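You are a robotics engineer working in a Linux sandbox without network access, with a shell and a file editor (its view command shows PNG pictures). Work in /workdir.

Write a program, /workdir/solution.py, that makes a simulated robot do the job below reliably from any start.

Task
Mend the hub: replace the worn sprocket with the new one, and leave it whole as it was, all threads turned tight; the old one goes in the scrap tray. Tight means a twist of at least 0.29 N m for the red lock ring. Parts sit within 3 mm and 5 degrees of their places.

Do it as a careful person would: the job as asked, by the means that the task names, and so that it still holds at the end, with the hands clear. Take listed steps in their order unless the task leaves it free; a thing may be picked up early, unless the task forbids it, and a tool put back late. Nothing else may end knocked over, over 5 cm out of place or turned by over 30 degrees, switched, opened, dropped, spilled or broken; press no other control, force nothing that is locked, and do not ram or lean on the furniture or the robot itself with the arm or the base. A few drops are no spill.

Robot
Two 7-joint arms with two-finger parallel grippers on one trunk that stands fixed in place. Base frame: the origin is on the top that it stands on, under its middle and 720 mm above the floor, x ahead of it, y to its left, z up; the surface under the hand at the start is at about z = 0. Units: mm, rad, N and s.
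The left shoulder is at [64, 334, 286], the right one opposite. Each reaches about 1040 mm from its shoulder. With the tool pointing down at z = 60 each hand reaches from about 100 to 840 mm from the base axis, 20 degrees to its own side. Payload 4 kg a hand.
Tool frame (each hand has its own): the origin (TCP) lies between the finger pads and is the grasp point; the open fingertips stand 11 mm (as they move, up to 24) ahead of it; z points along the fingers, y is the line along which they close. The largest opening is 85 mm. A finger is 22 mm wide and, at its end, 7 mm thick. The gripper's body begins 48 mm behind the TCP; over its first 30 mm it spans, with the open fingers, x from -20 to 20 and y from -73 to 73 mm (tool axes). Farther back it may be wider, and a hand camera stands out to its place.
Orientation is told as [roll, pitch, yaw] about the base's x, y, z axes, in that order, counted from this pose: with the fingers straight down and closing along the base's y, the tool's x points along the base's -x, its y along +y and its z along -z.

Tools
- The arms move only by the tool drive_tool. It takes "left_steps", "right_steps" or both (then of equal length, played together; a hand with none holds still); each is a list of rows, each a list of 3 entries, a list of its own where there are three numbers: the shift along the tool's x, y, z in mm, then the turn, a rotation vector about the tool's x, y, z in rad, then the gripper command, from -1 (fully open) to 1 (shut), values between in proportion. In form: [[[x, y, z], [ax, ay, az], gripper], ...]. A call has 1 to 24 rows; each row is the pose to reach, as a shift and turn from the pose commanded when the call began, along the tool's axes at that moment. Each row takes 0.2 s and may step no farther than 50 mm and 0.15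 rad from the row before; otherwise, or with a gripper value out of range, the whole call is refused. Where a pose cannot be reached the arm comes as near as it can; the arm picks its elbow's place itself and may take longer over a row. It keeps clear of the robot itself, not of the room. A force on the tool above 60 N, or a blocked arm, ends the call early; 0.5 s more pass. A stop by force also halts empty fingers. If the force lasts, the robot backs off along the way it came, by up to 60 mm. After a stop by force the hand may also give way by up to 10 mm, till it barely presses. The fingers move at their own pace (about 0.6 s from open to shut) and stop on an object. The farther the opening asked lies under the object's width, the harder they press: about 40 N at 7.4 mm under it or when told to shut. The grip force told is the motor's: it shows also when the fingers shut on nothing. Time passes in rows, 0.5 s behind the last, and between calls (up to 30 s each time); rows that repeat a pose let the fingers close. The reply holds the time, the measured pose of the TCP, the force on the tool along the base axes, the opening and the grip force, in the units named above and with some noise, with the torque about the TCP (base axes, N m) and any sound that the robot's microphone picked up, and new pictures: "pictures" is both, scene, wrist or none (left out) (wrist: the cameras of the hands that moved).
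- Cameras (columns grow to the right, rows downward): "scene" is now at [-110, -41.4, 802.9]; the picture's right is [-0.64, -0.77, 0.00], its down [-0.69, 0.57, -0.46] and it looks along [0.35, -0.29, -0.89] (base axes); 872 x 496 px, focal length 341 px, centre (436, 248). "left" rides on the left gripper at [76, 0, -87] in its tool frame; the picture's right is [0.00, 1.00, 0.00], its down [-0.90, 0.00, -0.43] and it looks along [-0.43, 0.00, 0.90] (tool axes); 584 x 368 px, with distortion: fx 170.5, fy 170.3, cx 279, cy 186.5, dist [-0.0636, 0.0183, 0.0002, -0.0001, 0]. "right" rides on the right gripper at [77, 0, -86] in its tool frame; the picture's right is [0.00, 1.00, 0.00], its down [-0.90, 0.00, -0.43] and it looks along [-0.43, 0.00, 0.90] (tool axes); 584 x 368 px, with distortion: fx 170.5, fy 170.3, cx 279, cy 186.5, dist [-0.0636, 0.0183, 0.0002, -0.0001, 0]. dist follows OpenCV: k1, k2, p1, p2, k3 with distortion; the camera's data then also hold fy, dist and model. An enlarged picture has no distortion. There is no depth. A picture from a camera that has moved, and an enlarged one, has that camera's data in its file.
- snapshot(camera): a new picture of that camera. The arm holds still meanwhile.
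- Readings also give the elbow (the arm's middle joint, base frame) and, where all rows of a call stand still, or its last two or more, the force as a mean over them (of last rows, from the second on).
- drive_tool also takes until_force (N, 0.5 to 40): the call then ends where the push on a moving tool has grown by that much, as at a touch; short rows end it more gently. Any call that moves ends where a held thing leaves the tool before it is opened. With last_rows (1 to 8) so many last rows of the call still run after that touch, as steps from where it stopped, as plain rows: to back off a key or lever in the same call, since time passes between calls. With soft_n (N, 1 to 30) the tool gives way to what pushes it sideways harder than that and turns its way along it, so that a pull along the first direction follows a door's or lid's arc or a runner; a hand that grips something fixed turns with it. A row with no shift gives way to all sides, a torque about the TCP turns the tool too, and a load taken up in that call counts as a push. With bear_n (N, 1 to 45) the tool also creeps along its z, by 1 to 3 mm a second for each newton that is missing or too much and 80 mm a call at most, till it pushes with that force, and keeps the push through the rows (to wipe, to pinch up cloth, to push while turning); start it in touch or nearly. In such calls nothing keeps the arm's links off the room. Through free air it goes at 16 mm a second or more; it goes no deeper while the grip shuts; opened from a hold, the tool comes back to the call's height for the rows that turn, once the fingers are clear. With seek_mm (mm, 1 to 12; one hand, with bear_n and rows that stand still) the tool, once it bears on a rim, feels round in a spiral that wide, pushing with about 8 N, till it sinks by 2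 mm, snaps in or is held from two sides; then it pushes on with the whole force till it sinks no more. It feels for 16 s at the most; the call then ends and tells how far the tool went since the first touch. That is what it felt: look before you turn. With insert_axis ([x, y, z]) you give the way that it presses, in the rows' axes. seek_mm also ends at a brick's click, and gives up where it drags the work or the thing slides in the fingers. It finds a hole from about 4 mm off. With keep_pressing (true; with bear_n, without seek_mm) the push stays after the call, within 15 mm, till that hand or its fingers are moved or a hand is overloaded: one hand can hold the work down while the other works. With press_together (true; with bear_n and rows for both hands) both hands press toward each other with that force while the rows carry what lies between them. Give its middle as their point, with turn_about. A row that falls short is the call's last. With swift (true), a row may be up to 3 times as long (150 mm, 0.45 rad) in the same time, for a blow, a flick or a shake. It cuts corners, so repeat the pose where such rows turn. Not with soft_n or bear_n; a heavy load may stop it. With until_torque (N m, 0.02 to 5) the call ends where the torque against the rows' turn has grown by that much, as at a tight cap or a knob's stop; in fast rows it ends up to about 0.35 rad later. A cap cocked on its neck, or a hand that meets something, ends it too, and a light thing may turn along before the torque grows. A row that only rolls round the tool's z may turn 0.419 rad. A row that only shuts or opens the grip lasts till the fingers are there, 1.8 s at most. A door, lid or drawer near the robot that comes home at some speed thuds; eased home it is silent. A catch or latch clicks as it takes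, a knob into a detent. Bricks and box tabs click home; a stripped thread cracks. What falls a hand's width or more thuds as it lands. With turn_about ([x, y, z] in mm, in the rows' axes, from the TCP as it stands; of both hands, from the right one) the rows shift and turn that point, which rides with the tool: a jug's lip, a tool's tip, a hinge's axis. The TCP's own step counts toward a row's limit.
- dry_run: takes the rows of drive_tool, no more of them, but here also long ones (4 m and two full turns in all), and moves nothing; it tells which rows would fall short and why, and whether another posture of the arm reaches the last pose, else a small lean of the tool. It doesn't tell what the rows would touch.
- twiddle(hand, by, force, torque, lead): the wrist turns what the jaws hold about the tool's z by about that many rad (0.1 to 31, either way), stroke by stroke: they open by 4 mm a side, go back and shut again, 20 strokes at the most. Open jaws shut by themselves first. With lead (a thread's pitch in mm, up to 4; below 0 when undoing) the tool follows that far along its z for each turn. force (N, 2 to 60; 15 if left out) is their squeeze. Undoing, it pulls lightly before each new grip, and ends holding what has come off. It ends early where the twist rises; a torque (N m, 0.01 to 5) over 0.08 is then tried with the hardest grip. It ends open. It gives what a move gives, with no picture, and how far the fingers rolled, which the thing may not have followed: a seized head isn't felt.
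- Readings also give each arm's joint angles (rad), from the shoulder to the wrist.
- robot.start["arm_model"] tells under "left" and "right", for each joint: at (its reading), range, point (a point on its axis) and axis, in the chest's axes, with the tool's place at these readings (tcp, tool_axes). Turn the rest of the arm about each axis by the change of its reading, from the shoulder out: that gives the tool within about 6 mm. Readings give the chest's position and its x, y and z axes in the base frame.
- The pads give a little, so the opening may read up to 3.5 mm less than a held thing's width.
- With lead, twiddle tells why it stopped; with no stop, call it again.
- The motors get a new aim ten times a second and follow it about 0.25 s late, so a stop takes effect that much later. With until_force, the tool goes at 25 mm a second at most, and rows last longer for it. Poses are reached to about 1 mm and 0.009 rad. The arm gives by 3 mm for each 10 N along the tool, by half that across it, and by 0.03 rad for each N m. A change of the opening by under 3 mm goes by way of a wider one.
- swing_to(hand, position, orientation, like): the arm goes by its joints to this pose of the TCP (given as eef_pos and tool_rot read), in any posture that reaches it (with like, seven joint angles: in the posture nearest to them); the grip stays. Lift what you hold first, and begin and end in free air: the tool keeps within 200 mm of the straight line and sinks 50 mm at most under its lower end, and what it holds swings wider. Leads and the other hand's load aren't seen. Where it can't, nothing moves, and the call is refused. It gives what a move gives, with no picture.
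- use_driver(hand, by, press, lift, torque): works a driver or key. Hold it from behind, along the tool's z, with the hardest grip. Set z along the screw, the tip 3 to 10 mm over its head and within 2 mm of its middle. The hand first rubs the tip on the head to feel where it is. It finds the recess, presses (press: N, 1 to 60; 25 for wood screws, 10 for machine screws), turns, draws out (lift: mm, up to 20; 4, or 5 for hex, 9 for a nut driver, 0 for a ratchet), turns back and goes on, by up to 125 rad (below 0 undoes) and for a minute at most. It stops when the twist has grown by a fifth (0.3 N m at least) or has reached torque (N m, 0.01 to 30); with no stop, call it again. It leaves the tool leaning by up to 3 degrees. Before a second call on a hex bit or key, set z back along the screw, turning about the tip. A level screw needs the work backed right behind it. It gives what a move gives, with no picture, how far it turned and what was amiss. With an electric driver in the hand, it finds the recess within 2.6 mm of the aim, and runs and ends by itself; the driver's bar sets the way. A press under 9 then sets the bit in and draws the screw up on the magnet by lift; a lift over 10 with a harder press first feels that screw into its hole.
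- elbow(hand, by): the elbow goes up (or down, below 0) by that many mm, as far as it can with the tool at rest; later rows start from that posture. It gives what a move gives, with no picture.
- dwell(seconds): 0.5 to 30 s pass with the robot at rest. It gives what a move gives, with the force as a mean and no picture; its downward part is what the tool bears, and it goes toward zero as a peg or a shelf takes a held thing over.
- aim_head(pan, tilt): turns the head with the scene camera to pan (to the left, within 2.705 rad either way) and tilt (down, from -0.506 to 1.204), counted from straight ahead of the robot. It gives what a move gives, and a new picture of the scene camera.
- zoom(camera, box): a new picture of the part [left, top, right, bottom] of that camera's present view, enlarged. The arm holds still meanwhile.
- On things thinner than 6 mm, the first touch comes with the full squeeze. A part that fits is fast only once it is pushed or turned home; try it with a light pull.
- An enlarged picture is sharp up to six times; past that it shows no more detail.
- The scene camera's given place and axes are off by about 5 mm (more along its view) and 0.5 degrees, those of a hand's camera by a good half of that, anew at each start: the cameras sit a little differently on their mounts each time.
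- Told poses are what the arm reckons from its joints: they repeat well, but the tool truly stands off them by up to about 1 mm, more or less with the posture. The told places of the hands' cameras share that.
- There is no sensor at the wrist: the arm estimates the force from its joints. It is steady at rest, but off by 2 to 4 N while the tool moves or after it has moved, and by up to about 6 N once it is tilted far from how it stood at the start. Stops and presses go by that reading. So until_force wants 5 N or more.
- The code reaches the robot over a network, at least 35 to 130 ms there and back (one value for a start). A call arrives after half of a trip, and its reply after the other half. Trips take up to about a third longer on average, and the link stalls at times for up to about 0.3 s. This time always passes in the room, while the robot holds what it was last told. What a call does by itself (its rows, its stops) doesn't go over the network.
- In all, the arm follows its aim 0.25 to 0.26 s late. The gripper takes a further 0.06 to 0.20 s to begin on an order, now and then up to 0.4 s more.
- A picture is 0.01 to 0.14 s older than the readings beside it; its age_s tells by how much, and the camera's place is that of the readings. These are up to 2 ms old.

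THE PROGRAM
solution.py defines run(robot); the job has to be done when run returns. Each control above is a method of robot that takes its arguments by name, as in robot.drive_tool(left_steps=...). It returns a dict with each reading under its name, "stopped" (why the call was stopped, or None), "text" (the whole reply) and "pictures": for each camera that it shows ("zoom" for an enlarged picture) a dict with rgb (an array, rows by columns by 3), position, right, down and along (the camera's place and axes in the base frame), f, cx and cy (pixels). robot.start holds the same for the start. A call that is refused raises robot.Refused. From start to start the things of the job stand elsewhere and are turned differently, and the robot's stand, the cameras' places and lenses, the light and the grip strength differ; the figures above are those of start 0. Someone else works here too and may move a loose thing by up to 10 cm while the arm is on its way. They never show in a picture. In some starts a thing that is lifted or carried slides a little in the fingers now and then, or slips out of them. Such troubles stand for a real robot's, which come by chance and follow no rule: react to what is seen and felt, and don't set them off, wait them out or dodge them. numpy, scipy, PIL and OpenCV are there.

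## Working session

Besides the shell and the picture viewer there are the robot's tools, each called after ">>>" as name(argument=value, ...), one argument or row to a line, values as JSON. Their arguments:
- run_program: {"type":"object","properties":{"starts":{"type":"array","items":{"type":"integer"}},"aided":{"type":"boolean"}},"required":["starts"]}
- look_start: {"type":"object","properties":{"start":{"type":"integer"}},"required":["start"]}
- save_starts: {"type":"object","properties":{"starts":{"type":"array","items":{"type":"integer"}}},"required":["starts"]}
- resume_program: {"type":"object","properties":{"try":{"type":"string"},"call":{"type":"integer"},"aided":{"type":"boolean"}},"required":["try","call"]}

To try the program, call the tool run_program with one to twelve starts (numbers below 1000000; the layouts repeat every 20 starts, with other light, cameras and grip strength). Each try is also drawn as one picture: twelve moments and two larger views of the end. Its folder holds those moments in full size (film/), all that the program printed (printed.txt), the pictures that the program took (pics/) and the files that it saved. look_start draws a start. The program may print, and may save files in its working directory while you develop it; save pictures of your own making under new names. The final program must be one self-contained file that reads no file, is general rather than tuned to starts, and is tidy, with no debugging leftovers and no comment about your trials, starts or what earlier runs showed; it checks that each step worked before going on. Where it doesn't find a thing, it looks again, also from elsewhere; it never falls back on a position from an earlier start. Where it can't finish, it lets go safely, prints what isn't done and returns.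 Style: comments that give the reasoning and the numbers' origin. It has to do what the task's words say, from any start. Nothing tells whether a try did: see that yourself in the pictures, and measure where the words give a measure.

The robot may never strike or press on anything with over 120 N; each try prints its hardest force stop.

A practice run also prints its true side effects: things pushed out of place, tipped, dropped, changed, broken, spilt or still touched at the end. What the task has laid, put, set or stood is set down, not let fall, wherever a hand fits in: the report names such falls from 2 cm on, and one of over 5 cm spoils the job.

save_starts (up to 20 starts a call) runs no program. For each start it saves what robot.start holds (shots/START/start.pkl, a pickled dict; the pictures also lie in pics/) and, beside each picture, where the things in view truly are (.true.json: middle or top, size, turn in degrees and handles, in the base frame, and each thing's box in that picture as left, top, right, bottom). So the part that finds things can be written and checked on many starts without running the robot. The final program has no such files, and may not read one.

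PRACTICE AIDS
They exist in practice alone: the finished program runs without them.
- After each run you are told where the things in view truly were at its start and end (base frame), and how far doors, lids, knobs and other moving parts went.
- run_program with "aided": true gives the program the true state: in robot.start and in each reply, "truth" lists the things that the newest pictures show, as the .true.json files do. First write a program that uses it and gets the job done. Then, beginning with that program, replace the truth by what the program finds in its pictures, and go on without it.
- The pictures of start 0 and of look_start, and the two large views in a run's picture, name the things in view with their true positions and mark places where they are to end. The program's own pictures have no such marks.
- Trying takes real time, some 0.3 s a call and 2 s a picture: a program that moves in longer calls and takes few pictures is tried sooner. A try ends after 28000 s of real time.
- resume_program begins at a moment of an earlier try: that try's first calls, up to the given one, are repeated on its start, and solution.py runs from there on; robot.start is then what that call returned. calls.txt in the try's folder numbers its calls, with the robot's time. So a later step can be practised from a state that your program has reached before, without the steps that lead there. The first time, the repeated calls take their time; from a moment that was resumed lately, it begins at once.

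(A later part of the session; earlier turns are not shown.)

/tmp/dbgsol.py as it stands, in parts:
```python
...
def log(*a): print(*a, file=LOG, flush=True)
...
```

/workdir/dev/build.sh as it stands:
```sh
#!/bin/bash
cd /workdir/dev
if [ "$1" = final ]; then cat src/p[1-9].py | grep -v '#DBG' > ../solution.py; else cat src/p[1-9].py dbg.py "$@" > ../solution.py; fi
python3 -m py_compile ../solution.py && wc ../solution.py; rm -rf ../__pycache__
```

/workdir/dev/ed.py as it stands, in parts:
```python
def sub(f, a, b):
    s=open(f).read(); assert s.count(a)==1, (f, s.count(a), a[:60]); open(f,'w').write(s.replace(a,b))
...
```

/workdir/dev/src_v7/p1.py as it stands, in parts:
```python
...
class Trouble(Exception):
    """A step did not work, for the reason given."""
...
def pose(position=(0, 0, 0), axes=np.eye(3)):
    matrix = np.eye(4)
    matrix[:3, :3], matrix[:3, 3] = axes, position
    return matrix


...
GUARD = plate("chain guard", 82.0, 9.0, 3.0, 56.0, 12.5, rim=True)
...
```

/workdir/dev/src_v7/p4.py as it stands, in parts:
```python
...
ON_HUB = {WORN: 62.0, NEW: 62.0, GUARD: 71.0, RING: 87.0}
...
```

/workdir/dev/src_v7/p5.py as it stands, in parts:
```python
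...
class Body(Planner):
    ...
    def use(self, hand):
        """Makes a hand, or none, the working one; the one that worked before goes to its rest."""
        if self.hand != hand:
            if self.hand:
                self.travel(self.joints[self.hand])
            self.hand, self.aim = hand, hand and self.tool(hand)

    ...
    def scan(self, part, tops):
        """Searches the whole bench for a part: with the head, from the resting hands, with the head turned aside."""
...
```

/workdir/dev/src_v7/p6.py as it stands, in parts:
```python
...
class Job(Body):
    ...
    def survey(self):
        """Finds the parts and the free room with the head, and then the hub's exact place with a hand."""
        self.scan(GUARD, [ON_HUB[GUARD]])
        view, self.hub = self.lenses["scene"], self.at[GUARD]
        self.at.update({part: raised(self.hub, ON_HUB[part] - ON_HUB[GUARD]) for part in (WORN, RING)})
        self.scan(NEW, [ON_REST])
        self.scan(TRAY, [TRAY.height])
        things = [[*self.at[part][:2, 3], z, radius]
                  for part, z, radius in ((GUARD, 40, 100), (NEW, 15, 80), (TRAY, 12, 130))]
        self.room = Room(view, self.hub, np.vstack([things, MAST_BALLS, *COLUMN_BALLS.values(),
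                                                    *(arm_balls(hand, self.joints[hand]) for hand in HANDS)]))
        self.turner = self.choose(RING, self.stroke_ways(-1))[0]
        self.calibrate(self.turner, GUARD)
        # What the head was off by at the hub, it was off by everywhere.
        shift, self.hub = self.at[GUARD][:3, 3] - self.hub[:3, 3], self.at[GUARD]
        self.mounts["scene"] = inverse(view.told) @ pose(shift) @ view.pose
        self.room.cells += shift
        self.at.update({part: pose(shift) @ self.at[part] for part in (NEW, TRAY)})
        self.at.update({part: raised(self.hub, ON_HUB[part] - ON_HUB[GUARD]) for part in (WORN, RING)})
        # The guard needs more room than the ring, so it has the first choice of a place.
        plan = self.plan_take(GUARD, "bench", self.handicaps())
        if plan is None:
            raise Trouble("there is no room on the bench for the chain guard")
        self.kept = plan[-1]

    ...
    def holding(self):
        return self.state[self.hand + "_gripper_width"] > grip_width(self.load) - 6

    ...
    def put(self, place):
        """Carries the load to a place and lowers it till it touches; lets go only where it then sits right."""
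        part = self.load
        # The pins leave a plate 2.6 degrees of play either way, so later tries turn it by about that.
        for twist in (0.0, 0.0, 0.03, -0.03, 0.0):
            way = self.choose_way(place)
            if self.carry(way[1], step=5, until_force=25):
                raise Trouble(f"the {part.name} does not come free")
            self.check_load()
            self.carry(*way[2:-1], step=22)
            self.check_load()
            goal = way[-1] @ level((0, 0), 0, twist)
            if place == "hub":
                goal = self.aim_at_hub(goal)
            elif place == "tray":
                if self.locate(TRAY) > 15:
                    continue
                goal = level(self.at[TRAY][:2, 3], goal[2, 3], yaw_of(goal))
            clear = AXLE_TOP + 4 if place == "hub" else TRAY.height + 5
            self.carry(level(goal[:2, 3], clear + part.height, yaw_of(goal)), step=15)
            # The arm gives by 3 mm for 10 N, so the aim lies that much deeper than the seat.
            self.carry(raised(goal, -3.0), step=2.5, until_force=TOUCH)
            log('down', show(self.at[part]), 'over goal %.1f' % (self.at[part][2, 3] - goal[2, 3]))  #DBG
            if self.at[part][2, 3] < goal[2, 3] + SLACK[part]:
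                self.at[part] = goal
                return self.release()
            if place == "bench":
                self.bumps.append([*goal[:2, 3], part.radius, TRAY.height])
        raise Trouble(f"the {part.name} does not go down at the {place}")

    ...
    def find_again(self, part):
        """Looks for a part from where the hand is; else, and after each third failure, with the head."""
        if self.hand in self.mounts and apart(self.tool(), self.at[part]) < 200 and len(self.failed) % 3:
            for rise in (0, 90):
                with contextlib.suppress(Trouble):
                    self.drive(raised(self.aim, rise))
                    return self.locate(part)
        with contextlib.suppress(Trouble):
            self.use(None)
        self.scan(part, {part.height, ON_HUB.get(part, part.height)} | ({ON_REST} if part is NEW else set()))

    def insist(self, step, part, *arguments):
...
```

```bash
cd /workdir; cp dev/final_v7.py solution.py; for d in runs/042_*; do echo "$(basename $d): $(grep '^TRIAL' $d/log.txt | grep -v 'trouble stuck' | awk '{printf "%s:%s ", $2, ($4=="trouble"? "LOST":$4)}') $(grep -m1 -o 'grip [0-9]*' $d/log.txt) $(grep -m1 ^TRIAL $d/log.txt | cut -d' ' -f3)"; done; for v in 0 1 2 3; do echo "variant $v"; grep -h "^TRIAL $v" runs/042_*/log.txt | grep -v 'trouble stuck' | awk '{print $4}' | sort -n | tr '\n' ' '; echo; done; grep -h "^TRIAL.*trouble" runs/042_*/log.txt | cut -c1-100 | sort | uniq -c
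```

```text
042_start400: 3:12.9 0:1.4 1:1.4 2:1.3 3:11.9 0:0.5 1:0.4 2:1.0 3:10.3 0:0.6 1:0.4 2:1.8 3:3.4 0:0.5 1:0.4 2:5.9  grip 33 left
042_start403: 0:3.0 1:1.3 2:3.7 3:11.4 0:1.6 1:2.1 2:LOST 3:LOST 0:0.8 1:1.7 2:12.7 3:12.2 0:2.3 1:2.5 2:LOST 3:6.0  grip 32 right
042_start404: 3:LOST 0:1.0 1:6.9 2:3.7 3:7.3 0:0.5 1:0.8 2:3.4 3:5.2 0:1.2 1:10.0 2:7.7 3:10.0 0:LOST 1:LOST 2:0.6  grip 24 left
042_start415: 3:0.6 0:0.6 1:0.5 2:1.3 3:0.1 0:2.3 1:0.3 2:1.0 3:0.2 0:0.8 1:2.2 2:0.6 3:2.0 0:0.4 1:0.8 2:0.5  grip 42 left
042_start418: 1:0.8 2:0.5 3:10.6 0:0.9 1:3.7 2:5.9 3:11.8 0:6.9 1:1.7 2:8.1 3:0.5 0:1.1 1:1.4 2:1.0 3:6.5 0:0.7  grip 37 left
042_start419: 3:4.6 0:1.8 1:2.7 2:12.1 3:7.3 0:0.7 1:2.1 2:8.5 3:8.4 0:3.0 1:LOST 2:9.5 3:13.8 0:1.7 1:6.1 2:4.9  grip 30 left
042_start425: 3:1.1 0:0.6 1:3.3 2:LOST 3:0.1 0:stuck 1:0.3 2:-0.1 3:0.6 0:1.5 1:0.5 2:0.3 3:9.7 0:8.1 1:0.9 2:0.3  grip 37 right
042_start505: 1:0.6 2:2.2 3:0.0 0:0.4 1:1.2 2:0.1 3:LOST 0:3.5 1:4.5 2:4.7 3:5.8 0:19.6 1:0.1 2:2.1 3:0.4 0:1.0  grip 34 right
042_start645: 2:1.1 3:10.2 0:9.9 1:LOST 2:6.7 3:15.0 0:3.3 1:0.9 2:13.1 3:9.1 0:9.7 1:0.5 2:0.5 3:10.9 0:stuck 1:1.5  grip 28 right
042_start703: 2:2.6 3:LOST 0:1.1 1:1.1 2:4.1 3:8.2 0:1.2 1:1.6 2:16.3 3:LOST 0:0.4 1:0.8 2:12.3 3:LOST 0:3.8 1:1.5  grip 27 right
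042_start745: 3:24.0 0:5.9 1:6.5 2:26.2 3:LOST 0:2.3 1:0.9 2:0.3 3:LOST 0:0.3 1:1.0 2:2.3 3:1.2 0:1.5 1:5.8 2:20.4  grip 24 right
042_start765: 0:5.3 1:0.9 2:1.8 3:2.2 0:0.0 1:0.2 2:0.4 3:1.7 0:0.4 1:0.3 2:LOST 3:1.8 0:1.5 1:0.1 2:0.0 3:3.1  grip 40 right
variant 0
0.0 stuck stuck trouble 0.3 0.4 0.4 0.4 0.4 0.5 0.5 0.5 0.6 0.6 0.6 0.7 0.7 0.8 0.8 0.9 1.0 1.0 1.1 1.1 1.2 1.2 1.4 1.5 1.5 1.5 1.6 1.7 1.8 2.3 2.3 2.3 3.0 3.0 3.3 3.5 3.8 5.3 5.9 6.9 8.1 9.7 9.9 19.6 
variant 1
trouble trouble trouble 0.1 0.1 0.2 0.3 0.3 0.3 0.4 0.4 0.4 0.5 0.5 0.5 0.6 0.8 0.8 0.8 0.8 0.9 0.9 0.9 0.9 1.0 1.1 1.2 1.3 1.4 1.4 1.5 1.5 1.6 1.7 1.7 2.1 2.1 2.2 2.5 2.7 3.3 3.7 4.5 5.8 6.1 6.5 6.9 10.0 
variant 2
-0.1 0.0 trouble trouble trouble trouble 0.1 0.3 0.3 0.3 0.4 0.5 0.5 0.5 0.6 0.6 1.0 1.0 1.0 1.1 1.3 1.3 1.8 1.8 2.1 2.2 2.3 2.6 3.4 3.7 3.7 4.1 4.7 4.9 5.9 5.9 6.7 7.7 8.1 8.5 9.5 12.1 12.3 12.7 13.1 16.3 20.4 26.2 
variant 3
0.0 trouble trouble trouble trouble trouble trouble trouble trouble 0.1 0.1 0.2 0.4 0.5 0.6 0.6 1.1 1.2 1.7 1.8 2.0 2.2 3.1 3.4 4.6 5.2 5.8 6.0 6.5 7.3 7.3 8.2 8.4 9.1 9.7 10.0 10.2 10.3 10.6 10.9 11.4 11.8 11.9 12.2 12.9 13.8 15.0 24.0 
      1 TRIAL 0 left trouble stopped in row 8 (left hand): the held thing left the tool; the comman
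      2 TRIAL 0 right trouble stuck
      2 TRIAL 1 left trouble stopped in row 8 (left hand): the held thing left the tool; the comman
      1 TRIAL 1 right trouble stopped in row 8 (right hand): the held thing left the tool; the comma
      4 TRIAL 2 right trouble stopped in row 8 (right hand): the held thing left the tool; the comma
      1 TRIAL 3 left trouble stopped in row 8 (left hand): the held thing left the tool; the comman
      6 TRIAL 3 right trouble stopped in row 8 (right hand): the held thing left the tool; the comma
      1 TRIAL 3 right trouble the arm falls short of a pose
```

```bash
cd /workdir/dev; ./build.sh
```

```text
 1436 10229 77721 ../solution.py
```

>>> run_program(
  starts=[706,707,708,709,710,711,712,713,714,716,717,724],
)

```text
start 706: the program ran to its end; ended at 423 s after 252 calls; force stops 0; side effects: none; picture: runs/043_start706/film.png
truly, at the start (base frame, mm): new sprocket middle [842.0, 30.0, 21.0], turned 164.0 degrees; black chain guard middle [600.0, 140.0, 67.0], turned 180.0 degrees; red lock ring middle [600.0, 140.0, 79.0], turned 180.0 degrees; worn sprocket middle [600.0, 140.0, 60.0], turned 180.0 degrees; scrap tray top [370.0, 110.0, 4.0], turned 180.0 degrees; leaflet middle [680.0, -265.0, 133.0], turned -169.0 degrees; scrap tray middle [370.0, 110.0, 13.0], turned 180.0 degrees
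truly, at the end (base frame, mm): new sprocket middle [600.0, 140.0, 60.0], turned 180.0 degrees; black chain guard middle [600.0, 140.0, 67.0], turned -180.0 degrees; red lock ring middle [600.0, 140.0, 79.0], turned -121.0 degrees; worn sprocket middle [369.0, 106.0, 6.0], turned 160.0 degrees; scrap tray top [370.0, 110.0, 4.0], turned 180.0 degrees
Trying again: the chain guard lies elsewhere than it was last seen.
The hub is mended; its lock ring bore a twist of 0.69 N m.
time 423

start 707: the program ran to its end; ended at 409 s after 239 calls; force stops 0; side effects: none; picture: runs/043_start707/film.png
truly, at the start (base frame, mm): new sprocket middle [729.0, 106.0, 21.0], turned 160.0 degrees; black chain guard middle [500.0, 90.0, 67.0], turned -180.0 degrees; red lock ring middle [500.0, 90.0, 79.0], turned -180.0 degrees; worn sprocket middle [500.0, 90.0, 60.0], turned -180.0 degrees; scrap tray top [270.0, 60.0, 4.0], turned -180.0 degrees; leaflet middle [548.0, -189.0, 133.0], turned -169.0 degrees; scrap tray middle [270.0, 60.0, 13.0], turned -180.0 degrees; sprocket rest middle [729.0, 106.0, 10.0], turned 160.0 degrees
truly, at the end (base frame, mm): new sprocket middle [500.0, 90.0, 60.0], turned 120.0 degrees; black chain guard middle [500.0, 90.0, 67.0], turned -180.0 degrees; red lock ring middle [500.0, 90.0, 79.0], turned -127.0 degrees; worn sprocket middle [273.0, 61.0, 6.0], turned 160.0 degrees; scrap tray top [270.0, 60.0, 4.0], turned 180.0 degrees
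The hub is mended; its lock ring bore a twist of 0.73 N m.
time 409

start 708: the program ran to its end; ended at 391 s after 229 calls; force stops 0; side effects: none; picture: runs/043_start708/film.png
truly, at the start (base frame, mm): new sprocket middle [182.0, 92.0, 21.0], turned -115.0 degrees; black chain guard middle [260.0, -100.0, 67.0], turned -90.0 degrees; red lock ring middle [260.0, -100.0, 79.0], turned -90.0 degrees; worn sprocket middle [260.0, -100.0, 60.0], turned -90.0 degrees; scrap tray top [290.0, -330.0, 4.0], turned -90.0 degrees; leaflet middle [648.0, -177.0, 133.0], turned -96.0 degrees; scrap tray middle [290.0, -330.0, 13.0], turned -90.0 degrees
truly, at the end (base frame, mm): new sprocket middle [260.0, -100.0, 60.0], turned -90.0 degrees; black chain guard middle [260.0, -100.0, 67.0], turned -90.0 degrees; red lock ring middle [260.0, -100.0, 79.0], turned -24.0 degrees; worn sprocket middle [292.0, -328.0, 6.0], turned -20.0 degrees; scrap tray top [290.0, -330.0, 4.0], turned -90.0 degrees
The hub is mended; its lock ring bore a twist of 0.71 N m.
time 391

start 709: the program ran to its end; ended at 464 s after 249 calls; force stops 0; side effects: none; picture: runs/043_start709/film.png
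truly, at the start (base frame, mm): new sprocket middle [692.0, 169.0, 21.0], turned -144.0 degrees; black chain guard middle [550.0, 90.0, 67.0], turned 180.0 degrees; red lock ring middle [550.0, 90.0, 79.0], turned 180.0 degrees; worn sprocket middle [550.0, 90.0, 60.0], turned 180.0 degrees; scrap tray top [320.0, 60.0, 4.0], turned 180.0 degrees; leaflet middle [558.0, -237.0, 133.0], turned -167.0 degrees; scrap tray middle [320.0, 60.0, 13.0], turned 180.0 degrees; sprocket rest middle [692.0, 169.0, 10.0], turned -144.0 degrees
truly, at the end (base frame, mm): new sprocket middle [550.0, 90.0, 60.0], turned -121.0 degrees; black chain guard middle [550.0, 90.0, 67.0], turned -180.0 degrees; red lock ring middle [550.0, 90.0, 79.0], turned -128.0 degrees; worn sprocket middle [318.0, 56.0, 6.0], turned 161.0 degrees; scrap tray top [320.0, 60.0, 4.0], turned 180.0 degrees
The hub is mended; its lock ring bore a twist of 0.69 N m.
time 464

start 710: the program ran to its end; ended at 400 s after 241 calls; force stops 0; side effects: none; picture: runs/043_start710/film.png
truly, at the start (base frame, mm): new sprocket middle [801.0, 177.0, 21.0], turned 148.0 degrees; black chain guard middle [550.0, 140.0, 67.0], turned 180.0 degrees; red lock ring middle [550.0, 140.0, 79.0], turned 180.0 degrees; worn sprocket middle [550.0, 140.0, 60.0], turned 180.0 degrees; scrap tray top [320.0, 110.0, 4.0], turned 180.0 degrees; leaflet middle [677.0, -246.0, 133.0], turned 161.0 degrees; scrap tray middle [320.0, 110.0, 13.0], turned 180.0 degrees
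truly, at the end (base frame, mm): new sprocket middle [550.0, 139.0, 60.0], turned -180.0 degrees; black chain guard middle [550.0, 139.0, 67.0], turned 180.0 degrees; red lock ring middle [550.0, 140.0, 79.0], turned -127.0 degrees; worn sprocket middle [319.0, 108.0, 6.0], turned 160.0 degrees; scrap tray top [320.0, 110.0, 4.0], turned 180.0 degrees
The hub is mended; its lock ring bore a twist of 0.66 N m.
time 400

start 711: the program ran to its end; ended at 418 s after 234 calls; force stops 0; side effects: none; picture: runs/043_start711/film.png
truly, at the start (base frame, mm): new sprocket middle [773.0, 43.0, 21.0], turned -151.0 degrees; black chain guard middle [600.0, 90.0, 67.0], turned 180.0 degrees; red lock ring middle [600.0, 90.0, 79.0], turned 180.0 degrees; worn sprocket middle [600.0, 90.0, 60.0], turned 180.0 degrees; scrap tray top [370.0, 60.0, 4.0], turned 180.0 degrees; leaflet middle [556.0, -303.0, 133.0], turned -172.0 degrees; scrap tray middle [370.0, 60.0, 13.0], turned 180.0 degrees; sprocket rest middle [773.0, 43.0, 10.0], turned -151.0 degrees
truly, at the end (base frame, mm): new sprocket middle [600.0, 90.0, 60.0], turned -120.0 degrees; black chain guard middle [600.0, 90.0, 67.0], turned 180.0 degrees; red lock ring middle [600.0, 90.0, 79.0], turned -114.0 degrees; worn sprocket middle [369.0, 57.0, 6.0], turned 160.0 degrees; scrap tray top [370.0, 60.0, 4.0], turned 180.0 degrees
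The hub is mended; its lock ring bore a twist of 0.69 N m.
time 418

start 712: the program ran to its end; ended at 408 s after 238 calls; force stops 0; side effects: none; picture: runs/043_start712/film.png
truly, at the start (base frame, mm): new sprocket middle [162.0, 81.0, 21.0], turned -104.0 degrees; black chain guard middle [210.0, -150.0, 67.0], turned -90.0 degrees; red lock ring middle [210.0, -150.0, 79.0], turned -90.0 degrees; worn sprocket middle [210.0, -150.0, 60.0], turned -90.0 degrees; scrap tray top [240.0, -380.0, 4.0], turned -90.0 degrees; leaflet middle [532.0, -246.0, 133.0], turned -97.0 degrees; scrap tray middle [240.0, -380.0, 13.0], turned -90.0 degrees
truly, at the end (base frame, mm): new sprocket middle [210.0, -150.0, 60.0], turned -90.0 degrees; black chain guard middle [210.0, -150.0, 67.0], turned -90.0 degrees; red lock ring middle [210.0, -150.0, 79.0], turned -35.0 degrees; worn sprocket middle [237.0, -378.0, 6.0], turned -100.0 degrees; scrap tray top [240.0, -380.0, 4.0], turned -90.0 degrees
The hub is mended; its lock ring bore a twist of 0.65 N m.
time 408

start 713: the program ran to its end; ended at 532 s after 311 calls; force stops 0; side effects: none; picture: runs/043_start713/film.png
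truly, at the start (base frame, mm): new sprocket middle [778.0, 76.0, 21.0], turned -152.0 degrees; black chain guard middle [550.0, 140.0, 67.0], turned 180.0 degrees; red lock ring middle [550.0, 140.0, 79.0], turned 180.0 degrees; worn sprocket middle [550.0, 140.0, 60.0], turned 180.0 degrees; scrap tray top [320.0, 110.0, 4.0], turned 180.0 degrees; leaflet middle [650.0, -186.0, 133.0], turned 176.0 degrees; scrap tray middle [320.0, 110.0, 13.0], turned 180.0 degrees
truly, at the end (base frame, mm): new sprocket middle [550.0, 140.0, 60.0], turned -180.0 degrees; black chain guard middle [550.0, 140.0, 67.0], turned 180.0 degrees; red lock ring middle [550.0, 140.0, 79.0], turned -127.0 degrees; worn sprocket middle [318.0, 108.0, 6.0], turned -180.0 degrees; scrap tray top [320.0, 110.0, 4.0], turned 180.0 degrees
Trying again: stopped in row 10 (left hand): the held thing left the tool; the commanded pose is now the measured one.
Trying again: stopped in row 9 (left hand): the held thing left the tool; the commanded pose is now the measured one.
Trying again: the chain guard lies elsewhere than it was last seen.
The hub is mended; its lock ring bore a twist of 0.74 N m.
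time 532

start 714: the program ran to its end; ended at 429 s after 256 calls; force stops 0; side effects: none; picture: runs/043_start714/film.png
truly, at the start (base frame, mm): new sprocket middle [325.0, 97.0, 21.0], turned -64.0 degrees; black chain guard middle [260.0, -100.0, 67.0], turned -90.0 degrees; red lock ring middle [260.0, -100.0, 79.0], turned -90.0 degrees; worn sprocket middle [260.0, -100.0, 60.0], turned -90.0 degrees; scrap tray top [290.0, -330.0, 4.0], turned -90.0 degrees; leaflet middle [595.0, -155.0, 133.0], turned -102.0 degrees; scrap tray middle [290.0, -330.0, 13.0], turned -90.0 degrees; sprocket rest middle [325.0, 97.0, 10.0], turned -64.0 degrees
truly, at the end (base frame, mm): new sprocket middle [260.0, -100.0, 60.0], turned -90.0 degrees; black chain guard middle [260.0, -100.0, 67.0], turned -90.0 degrees; red lock ring middle [260.0, -100.0, 79.0], turned -40.0 degrees; worn sprocket middle [288.0, -327.0, 6.0], turned -100.0 degrees; scrap tray top [290.0, -330.0, 4.0], turned -90.0 degrees
Trying again: the chain guard lies elsewhere than it was last seen.
The hub is mended; its lock ring bore a twist of 0.82 N m.
time 429

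start 716: the program ran to its end; ended at 475 s after 276 calls; force stops 0; side effects: none; picture: runs/043_start716/film.png
truly, at the start (base frame, mm): new sprocket middle [802.0, -28.0, 21.0], turned 164.0 degrees; black chain guard middle [600.0, 90.0, 67.0], turned -180.0 degrees; red lock ring middle [600.0, 90.0, 79.0], turned -180.0 degrees; worn sprocket middle [600.0, 90.0, 60.0], turned -180.0 degrees; scrap tray top [370.0, 60.0, 4.0], turned -180.0 degrees; scrap tray middle [370.0, 60.0, 13.0], turned -180.0 degrees
truly, at the end (base frame, mm): new sprocket middle [600.0, 90.0, 60.0], turned 180.0 degrees; black chain guard middle [600.0, 90.0, 67.0], turned 180.0 degrees; red lock ring middle [600.0, 90.0, 79.0], turned -120.0 degrees; worn sprocket middle [369.0, 60.0, 6.0], turned 140.0 degrees; scrap tray top [370.0, 60.0, 4.0], turned 180.0 degrees
Trying again: the lock ring is not seen in the fingers.
Trying again: stopped in row 19 (left hand): the held thing left the tool; the commanded pose is now the measured one.
Trying again: stopped in row 14 (left hand): the held thing left the tool; the commanded pose is now the measured one.
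The hub is mended; its lock ring bore a twist of 0.68 N m.
time 475

start 717: the program ran to its end; ended at 401 s after 240 calls; force stops 0; side effects: none; picture: runs/043_start717/film.png
truly, at the start (base frame, mm): new sprocket middle [744.0, 194.0, 21.0], turned -148.0 degrees; black chain guard middle [600.0, 140.0, 67.0], turned 180.0 degrees; red lock ring middle [600.0, 140.0, 79.0], turned 180.0 degrees; worn sprocket middle [600.0, 140.0, 60.0], turned 180.0 degrees; scrap tray top [370.0, 110.0, 4.0], turned 180.0 degrees; leaflet middle [711.0, -111.0, 133.0], turned -176.0 degrees; scrap tray middle [370.0, 110.0, 13.0], turned 180.0 degrees
truly, at the end (base frame, mm): new sprocket middle [600.0, 140.0, 60.0], turned -120.0 degrees; black chain guard middle [600.0, 140.0, 67.0], turned 180.0 degrees; red lock ring middle [600.0, 140.0, 79.0], turned -128.0 degrees; worn sprocket middle [367.0, 112.0, 6.0], turned 139.0 degrees; scrap tray top [370.0, 110.0, 4.0], turned 180.0 degrees
The hub is mended; its lock ring bore a twist of 0.78 N m.
time 401

start 724: the program ran to its end; ended at 457 s after 247 calls; force stops 0; side effects: none; picture: runs/043_start724/film.png
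truly, at the start (base frame, mm): new sprocket middle [347.0, 142.0, 21.0], turned -93.0 degrees; black chain guard middle [260.0, 0.0, 67.0], turned -90.0 degrees; red lock ring middle [260.0, 0.0, 79.0], turned -90.0 degrees; worn sprocket middle [260.0, 0.0, 60.0], turned -90.0 degrees; scrap tray top [290.0, -230.0, 4.0], turned -90.0 degrees; leaflet middle [552.0, 122.0, 133.0], turned -93.0 degrees; sprocket rest middle [347.0, 142.0, 10.0], turned -93.0 degrees; scrap tray middle [290.0, -230.0, 13.0], turned -90.0 degrees
truly, at the end (base frame, mm): new sprocket middle [260.0, 0.0, 60.0], turned -90.0 degrees; black chain guard middle [260.0, 0.0, 67.0], turned -90.0 degrees; red lock ring middle [260.0, 0.0, 79.0], turned -26.0 degrees; worn sprocket middle [291.0, -228.0, 6.0], turned -140.0 degrees; scrap tray top [290.0, -230.0, 4.0], turned -90.0 degrees
The hub is mended; its lock ring bore a twist of 0.70 N m.
time 457
```

```bash
cd /workdir; grep -B12 -A22 'TROUBLE the lock ring is not seen' runs/043_start716/log.txt | cut -c1-190; for s in 706 713 714; do echo "== $s"; grep -B9 'TROUBLE the chain guard lies' runs/043_start$s/log.txt | grep -E '^take|^measure|TROUB' | cut -c1-120;  grep 'take chain guard' runs/043_start$s/log.txt | cut -c1-80; done; python3 dev/t29.py 043
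```

```text
load lock ring [599.3  86.5 113.3] yaw -0.1 tilt [-0.1  0.3] slid [-0.16 -2.29 -1.31 -0.33 -0.14  0.  ] 
   #55 122.7 drive 14 l [559.2, 324.0, 66.7] [0.003, 0.005, -1.354] F [0.0, 2.3, -2.0] Tz -0.07 w 56.0 35.7 [ 0.61  0.96  1.06  1.67 -0.93  1.09 -1.05]  
   #56 zoom left
  fit lock ring [559.1 322.1  55.9] yaw -0.1 tilt [-0.1 -0. ] share 0.52 rival 0.00
load lock ring [559.1 322.1  55.9] yaw -0.1 tilt [-0.1 -0. ] slid [ 0.06 -0.07 -0.19  0.06 -0.11 -0.  ] 
   #57 123.7 drive 1 l [559.2, 323.7, 56.3] [0.003, 0.005, -1.354] F [0.7, 1.9, -0.6] Tz 0.07 w 56.0 35.0   
   #58 126.5 drive 14 l [558.9, 324.7, 38.4] [0.0, 0.003, -1.353] F [0.8, 2.0, -1.1] Tz -0.06 w 0.0 27.3 [ 0.59  1.    1.03  1.68 -0.98  1.06 -1.02] stopped in row 11 (left hand): the force 
down [558.7 322.8  27.6] yaw -0.1 tilt [0.  0.1] over goal 11.6
way bench [458.6 262.1  16. ] yaw 0.0 tilt [0. 0.] 0.6816878465650754
   #60 130.1 drive 6 l [559.3, 324.0, 67.7] [0.003, 0.003, -1.354] F [1.8, 0.6, -1.3] Tz -0.03 w 0.0 26.9   
   #61 zoom left
  fit lock ring [560.2 322.5  15.3] yaw 12.5 tilt [-0.1  0.2] share 0.37 rival 0.00
TROUBLE the lock ring is not seen in the fingers
   #62 131.9 drive 2 l [559.2, 324.1, 67.6] [0.003, 0.002, -1.353] F [1.7, 0.1, -1.1] Tz -0.03 w 80.0 0.0   
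   #63 136.2 drive 10 l [559.2, 323.8, 160.4] [0.003, 0.002, -1.353] F [1.1, 0.4, -0.6] Tz -0.02 w 80.0 0.1 [ 0.65  0.83  1.17  1.57 -0.79  1.27 -1.14]  
   #64 137.0 drive 1 l [559.2, 323.9, 160.1] [0.003, 0.002, -1.353] F [1.5, 0.8, -0.4] Tz 0.01 w 80.0 0.0   
   #65 zoom left
  fit lock ring [559.7 332.7  57.5] yaw -3.0 tilt [-20.9 -10.5] share 0.20 rival 0.00
   #66 snapshot left
   #67 zoom left
  fit lock ring [560.2 322.5  14.9] yaw 0.0 tilt [-0.  -0.5] share 0.71 rival 0.00
measure left lock ring [560.2 322.9  16. ] yaw 0.0 tilt [0. 0.] 
STEP bring the chain guard to the bench
take chain guard left [585.3  63.9  84.9] yaw 60.1 tilt [14.3 24.8] 0.0 1
travel [585.28  63.9  260.  ] (0, True, 260.0) [ 0.73  0.85  0.    1.16  0.53  1.29 -1.97]
   #68 141.4 drive 3 l [559.0, 323.8, 260.3] [0.002, 0.003, -1.353] F [3.3, -0.1, -0.2] Tz 0.04 w 80.0 0.1   
   #69 145.5 swing 0 l [585.1, 63.9, 259.7] [0.002, 0.525, -2.093] F [0.7, 2.6, -1.6] Tz 0.01 w 80.0 0.1 [ 0.74  0.77  0.04  1.    0.49  1.5  -1.83]  
   #70 146.7 drive 3 l [585.0, 64.2, 160.4] [0.002, 0.527, -2.091] F [0.9, 1.4, -0.3] Tz -0.03 w 80.0 0.1   
   #71 147.7 drive 2 l [585.0, 64.2, 160.3] [0.002, 0.526, -2.093] F [1.8, 2.0, -1.1] Tz 0.03 w 82.9 0.1   
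   #72 zoom left
  fit chain guard [599.8  89.1  70.9] yaw 0.2 tilt [-0.   0.2] share 0.87 rival 0.57
measure left chain guard [599.8  89.1  71. ] yaw 0.2 tilt [0. 0.] 
   #73 148.9 drive 2 l [585.9, 64.5, 114.5] [0.002, 0.527, -2.093] F [0.2, 1.9, 0.1] Tz 0.07 w 82.9 0.1   
   #74 zoom left
  fit chain guard [599.8  89.   71.2] yaw 0.2 tilt [-0.1  0.2] share 0.78 rival 0.55
== 706
measure left chain guard [830.3 315.7   9. ] yaw -20.0 tilt [0. 0.] 
measure left chain guard [785.4 365.2   9. ] yaw 39.9 tilt [0. 0.] 
TROUBLE the chain guard lies elsewhere than it was last seen
take chain guard left [585.6 114.3  84.9] yaw 59.8 tilt [14.4 24.8] 0.0 1
take chain guard left [808.6 297.7  22.9] yaw 40.1 tilt [21.9 18.4] 0.0 1
take chain guard left [764.  347.1  22.9] yaw 39.9 tilt [22.  18.4] 0.0 1
== 713
measure left chain guard [770.7 323.9   9. ] yaw 40.1 tilt [0. 0.] 
measure left chain guard [768.3 245.9   9. ] yaw 40.1 tilt [0. 0.] 
TROUBLE the chain guard lies elsewhere than it was last seen
take chain guard left [535.9 165.   84.9] yaw -60.1 tilt [ 14.3 -24.8] 0.0 1
take chain guard left [614.  235.8  61.2] yaw 28.1 tilt [11.7 -6.7] 0.0 1
take chain guard left [744.3 333.7  22.9] yaw -20.0 tilt [26.9 -9.8] 0.5 1
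take chain guard left [763.2 273.9  22.9] yaw -79.8 tilt [  5.1 -28.2] 0.0 1
== 714
measure left chain guard [339.2 342.9   9. ] yaw 40.2 tilt [0. 0.] 
measure left chain guard [431.7 339.    9. ] yaw 40.6 tilt [0. 0.] 
TROUBLE the chain guard lies elsewhere than it was last seen
take chain guard left [283.9 -86.6  84.9] yaw -149.8 tilt [-24.8 -14.4] -0.5 1
take chain guard left [360.4 361.1  22.9] yaw -139.8 tilt [-21.9 -18.5] -0.5 1
take chain guard left [453.1 357.5  22.9] yaw -139.4 tilt [-21.7 -18.7] -0.5 1
('chain guard', 'hub') 12 {} 
('chain guard', 'low') 15 {'left': 1} 043:716l0.0:l
('lock ring', 'hub') 12 {} 
('lock ring', 'low') 12 {} 
('new sprocket', 'low') 12 {} 
('worn sprocket', 'hub') 13 {'tilt': 3, 'left': 1} 043:706l0.0:t 043:709l0.0:t 043:713l-0.5:l 043:713r0.0:t
```

```bash
cd /workdir/dev; for f in ../runs/0[234]*/log.txt; do awk -v f=$f '/STEP bring the lock/{exit} /TROUBLE/{print f, $0}' $f; done | head; cat > /tmp/e.py <<'E'
from ed import *
sub('src/p6.py','''        self.scan(GUARD, [ON_HUB[GUARD]])
        view, self.hub''','''        self.use(None)
        self.scan(GUARD, [ON_HUB[GUARD]])
        view, self.hub''')
sub('src/p6.py','''            log('down', show''','''            if not self.holding():
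                raise Trouble(f"the {part.name} has slipped from the fingers")
            log('down', show''')
E
PYTHONPATH=. python3 /tmp/e.py; cat > fault.py <<'E'

_fit_mount = fit_mount
FAULTS = dict(mount=0)
def fit_mount(*a):
    FAULTS['mount'] += 1
    mount, flat = _fit_mount(*a)
    return (pose((20, 0, 0)), flat) if FAULTS['mount'] in (1, 3) else (mount, flat)
E
./build.sh fault.py
```

```text
../runs/040_start404/log.txt TROUBLE stopped in row 10 (left hand): the held thing left the tool; the commanded pose is now the measured one
../runs/040_start413/log.txt TROUBLE stopped in row 7 (left hand): the held thing left the tool; the commanded pose is now the measured one
../runs/040_start413/log.txt TROUBLE stopped in row 3 (left hand): the held thing left the tool; the commanded pose is now the measured one
../runs/040_start418/log.txt TROUBLE stopped in row 3 (left hand): the force on the tool passed its limit at 60 N (the readings are from after the stop); the commanded pose is now the measured one
../runs/040_start418/log.txt TROUBLE the arm falls short of a pose
../runs/042_start745/log.txt TROUBLE stopped in row 8 (left hand): the held thing left the tool; the commanded pose is now the measured one
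 1446 10269 78066 ../solution.py
```

>>> run_program(
  starts=[700,701,703,704,705,713,715,719],
)

```text
start 700: the program ran to its end; ended at 398 s after 251 calls; force stops 0; side effects: none; picture: runs/044_start700/film.png
truly, at the start (base frame, mm): new sprocket middle [184.0, 47.0, 21.0], turned -129.0 degrees; black chain guard middle [260.0, -100.0, 67.0], turned -90.0 degrees; red lock ring middle [260.0, -100.0, 79.0], turned -90.0 degrees; worn sprocket middle [260.0, -100.0, 60.0], turned -90.0 degrees; scrap tray top [290.0, -330.0, 4.0], turned -90.0 degrees; leaflet middle [669.0, -184.0, 133.0], turned -101.0 degrees; scrap tray middle [290.0, -330.0, 13.0], turned -90.0 degrees
truly, at the end (base frame, mm): new sprocket middle [260.0, -100.0, 60.0], turned -150.0 degrees; black chain guard middle [260.0, -100.0, 67.0], turned -90.0 degrees; red lock ring middle [260.0, -100.0, 79.0], turned -28.0 degrees; worn sprocket middle [293.0, -332.0, 6.0], turned -100.0 degrees; scrap tray top [290.0, -330.0, 4.0], turned -90.0 degrees
Trying again: the left camera's views of the chain guard disagree.
The hub is mended; its lock ring bore a twist of 0.69 N m.
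time 398

start 701: the program ran to its end; ended at 497 s after 290 calls; force stops 0; side effects: none; picture: runs/044_start701/film.png
truly, at the start (base frame, mm): new sprocket middle [789.0, 250.0, 21.0], turned -158.0 degrees; black chain guard middle [600.0, 140.0, 67.0], turned -180.0 degrees; red lock ring middle [600.0, 140.0, 79.0], turned -180.0 degrees; worn sprocket middle [600.0, 140.0, 60.0], turned -180.0 degrees; scrap tray top [370.0, 110.0, 4.0], turned -180.0 degrees; leaflet middle [564.0, -267.0, 133.0], turned -169.0 degrees; scrap tray middle [370.0, 110.0, 13.0], turned -180.0 degrees
truly, at the end (base frame, mm): new sprocket middle [600.0, 140.0, 60.0], turned -120.0 degrees; black chain guard middle [600.0, 140.0, 67.0], turned 180.0 degrees; red lock ring middle [600.0, 140.0, 79.0], turned -125.0 degrees; worn sprocket middle [369.0, 108.0, 6.0], turned 160.0 degrees; scrap tray top [370.0, 110.0, 4.0], turned 180.0 degrees
Trying again: the left camera's views of the chain guard disagree.
Trying again: stopped in row 5 (left hand): the held thing left the tool; the commanded pose is now the measured one.
Trying again: the chain guard lies elsewhere than it was last seen.
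The hub is mended; its lock ring bore a twist of 0.76 N m.
time 497

start 703: the program ran to its end; ended at 430 s after 261 calls; force stops 0; side effects: none; picture: runs/044_start703/film.png
truly, at the start (base frame, mm): new sprocket middle [341.0, 149.0, 21.0], turned -63.0 degrees; black chain guard middle [210.0, 50.0, 67.0], turned -90.0 degrees; red lock ring middle [210.0, 50.0, 79.0], turned -90.0 degrees; worn sprocket middle [210.0, 50.0, 60.0], turned -90.0 degrees; scrap tray top [240.0, -180.0, 4.0], turned -90.0 degrees; sprocket rest middle [341.0, 149.0, 10.0], turned -63.0 degrees; leaflet middle [616.0, -10.0, 133.0], turned -77.0 degrees; scrap tray middle [240.0, -180.0, 13.0], turned -90.0 degrees
truly, at the end (base frame, mm): new sprocket middle [210.0, 50.0, 60.0], turned -90.0 degrees; black chain guard middle [210.0, 50.0, 67.0], turned -90.0 degrees; red lock ring middle [210.0, 50.0, 79.0], turned -34.0 degrees; worn sprocket middle [243.0, -178.0, 6.0], turned 0.0 degrees; scrap tray top [240.0, -180.0, 4.0], turned -90.0 degrees
Trying again: the right camera's views of the chain guard disagree.
The hub is mended; its lock ring bore a twist of 0.69 N m.
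time 430

start 704: the program ran to its end; ended at 538 s after 296 calls; force stops 0; side effects: none; picture: runs/044_start704/film.png
truly, at the start (base frame, mm): new sprocket middle [347.0, 142.0, 21.0], turned -93.0 degrees; black chain guard middle [260.0, 0.0, 67.0], turned -90.0 degrees; red lock ring middle [260.0, 0.0, 79.0], turned -90.0 degrees; worn sprocket middle [260.0, 0.0, 60.0], turned -90.0 degrees; scrap tray top [290.0, -230.0, 4.0], turned -90.0 degrees; leaflet middle [552.0, 122.0, 133.0], turned -93.0 degrees; sprocket rest middle [347.0, 142.0, 10.0], turned -93.0 degrees; scrap tray middle [290.0, -230.0, 13.0], turned -90.0 degrees
truly, at the end (base frame, mm): new sprocket middle [260.0, 0.0, 60.0], turned -150.0 degrees; black chain guard middle [260.0, 0.0, 67.0], turned -90.0 degrees; red lock ring middle [260.0, 0.0, 79.0], turned 23.0 degrees; worn sprocket middle [288.0, -228.0, 6.0], turned -140.0 degrees; scrap tray top [290.0, -230.0, 4.0], turned -90.0 degrees
Trying again: the left camera's views of the chain guard disagree.
Trying again: the lock ring lies elsewhere than it was last seen.
The hub is mended; its lock ring bore a twist of 0.72 N m.
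time 538

start 705: the program ran to its end; ended at 493 s after 288 calls; force stops 0; side effects: none; picture: runs/044_start705/film.png
truly, at the start (base frame, mm): new sprocket middle [374.0, 547.0, 21.0], turned -156.0 degrees; black chain guard middle [290.0, 347.0, 67.0], turned -135.0 degrees; red lock ring middle [290.0, 347.0, 79.0], turned -135.0 degrees; worn sprocket middle [290.0, 347.0, 60.0], turned -135.0 degrees; scrap tray top [148.0, 163.0, 4.0], turned -135.0 degrees; leaflet middle [539.0, 255.0, 133.0], turned -134.0 degrees; sprocket rest middle [374.0, 547.0, 10.0], turned -156.0 degrees; scrap tray middle [148.0, 163.0, 13.0], turned -135.0 degrees
truly, at the end (base frame, mm): new sprocket middle [289.0, 347.0, 60.0], turned 165.0 degrees; black chain guard middle [290.0, 346.0, 67.0], turned -135.0 degrees; red lock ring middle [290.0, 347.0, 79.0], turned -100.0 degrees; worn sprocket middle [151.0, 160.0, 6.0], turned -100.0 degrees; scrap tray top [148.0, 163.0, 4.0], turned -135.0 degrees
Trying again: the left camera's views of the chain guard disagree.
Trying again: the right camera's views of the worn sprocket disagree.
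The hub is mended; its lock ring bore a twist of 0.67 N m.
time 493

start 713: the program ran to its end; ended at 481 s after 281 calls; force stops 0; side effects: none; picture: runs/044_start713/film.png
truly, at the start (base frame, mm): new sprocket middle [778.0, 76.0, 21.0], turned -152.0 degrees; black chain guard middle [550.0, 140.0, 67.0], turned 180.0 degrees; red lock ring middle [550.0, 140.0, 79.0], turned 180.0 degrees; worn sprocket middle [550.0, 140.0, 60.0], turned 180.0 degrees; scrap tray top [320.0, 110.0, 4.0], turned 180.0 degrees; leaflet middle [650.0, -186.0, 133.0], turned 176.0 degrees; scrap tray middle [320.0, 110.0, 13.0], turned 180.0 degrees
truly, at the end (base frame, mm): new sprocket middle [550.0, 140.0, 60.0], turned -180.0 degrees; black chain guard middle [550.0, 140.0, 67.0], turned 180.0 degrees; red lock ring middle [550.0, 140.0, 79.0], turned -157.0 degrees; worn sprocket middle [319.0, 109.0, 6.0], turned -180.0 degrees; scrap tray top [320.0, 110.0, 4.0], turned 180.0 degrees
Trying again: the left camera's views of the chain guard disagree.
The hub is mended; its lock ring bore a twist of 0.80 N m.
time 481

start 715: the program ran to its end; ended at 530 s after 296 calls; force stops 0; side effects: none; picture: runs/044_start715/film.png
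truly, at the start (base frame, mm): new sprocket middle [332.0, 159.0, 21.0], turned -77.0 degrees; black chain guard middle [260.0, -100.0, 67.0], turned -90.0 degrees; red lock ring middle [260.0, -100.0, 79.0], turned -90.0 degrees; worn sprocket middle [260.0, -100.0, 60.0], turned -90.0 degrees; scrap tray top [290.0, -330.0, 4.0], turned -90.0 degrees; leaflet middle [599.0, -163.0, 133.0], turned -85.0 degrees; scrap tray middle [290.0, -330.0, 13.0], turned -90.0 degrees; sprocket rest middle [332.0, 159.0, 10.0], turned -77.0 degrees
truly, at the end (base frame, mm): new sprocket middle [260.0, -100.0, 60.0], turned -30.0 degrees; black chain guard middle [260.0, -100.0, 67.0], turned -90.0 degrees; red lock ring middle [260.0, -100.0, 79.0], turned -39.0 degrees; worn sprocket middle [288.0, -327.0, 6.0], turned -100.0 degrees; scrap tray top [290.0, -330.0, 4.0], turned -90.0 degrees
Trying again: the left camera's views of the chain guard disagree.
The hub is mended; its lock ring bore a twist of 0.83 N m.
time 530

start 719: the program ran to its end; ended at 427 s after 258 calls; force stops 0; side effects: none; picture: runs/044_start719/film.png
truly, at the start (base frame, mm): new sprocket middle [340.0, 144.0, 21.0], turned -56.0 degrees; black chain guard middle [260.0, -100.0, 67.0], turned -90.0 degrees; red lock ring middle [260.0, -100.0, 79.0], turned -90.0 degrees; worn sprocket middle [260.0, -100.0, 60.0], turned -90.0 degrees; scrap tray top [290.0, -330.0, 4.0], turned -90.0 degrees; leaflet middle [601.0, -212.0, 133.0], turned -94.0 degrees; scrap tray middle [290.0, -330.0, 13.0], turned -90.0 degrees; sprocket rest middle [340.0, 144.0, 10.0], turned -56.0 degrees
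truly, at the end (base frame, mm): new sprocket middle [260.0, -100.0, 60.0], turned -30.0 degrees; black chain guard middle [260.0, -100.0, 67.0], turned -90.0 degrees; red lock ring middle [260.0, -100.0, 79.0], turned -64.0 degrees; worn sprocket middle [292.0, -332.0, 6.0], turned -119.0 degrees; scrap tray top [290.0, -330.0, 4.0], turned -90.0 degrees
Trying again: the left camera's views of the chain guard disagree.
The hub is mended; its lock ring bore a twist of 0.83 N m.
time 427
```

```bash
cd /workdir/dev; rm -rf src_v8; cp -r src src_v8; ./build.sh final; python3 lint.py; cp ../solution.py final_v8.py; grep -nE 'DBG|log\(|open\(|truth|pickle|trial|start [0-9]' ../solution.py; ls ../runs | sed 's/.*start//' | sort -n | uniq | awk '$1>=766' | tr '\n' ' '
```

```text
 1396  9882 74757 ../solution.py
unused ['_', 'run']
undefined ['refusal', 'trouble']
self attrs undefined []
long []
224:        flat = cv2.GaussianBlur(np.log(view.sample(view.rgb, spots) + 25), (0, 0), 0.7)
474:        logs = np.log(cv2.GaussianBlur(view.rgb, (0, 0), 1.2) + 8)
```

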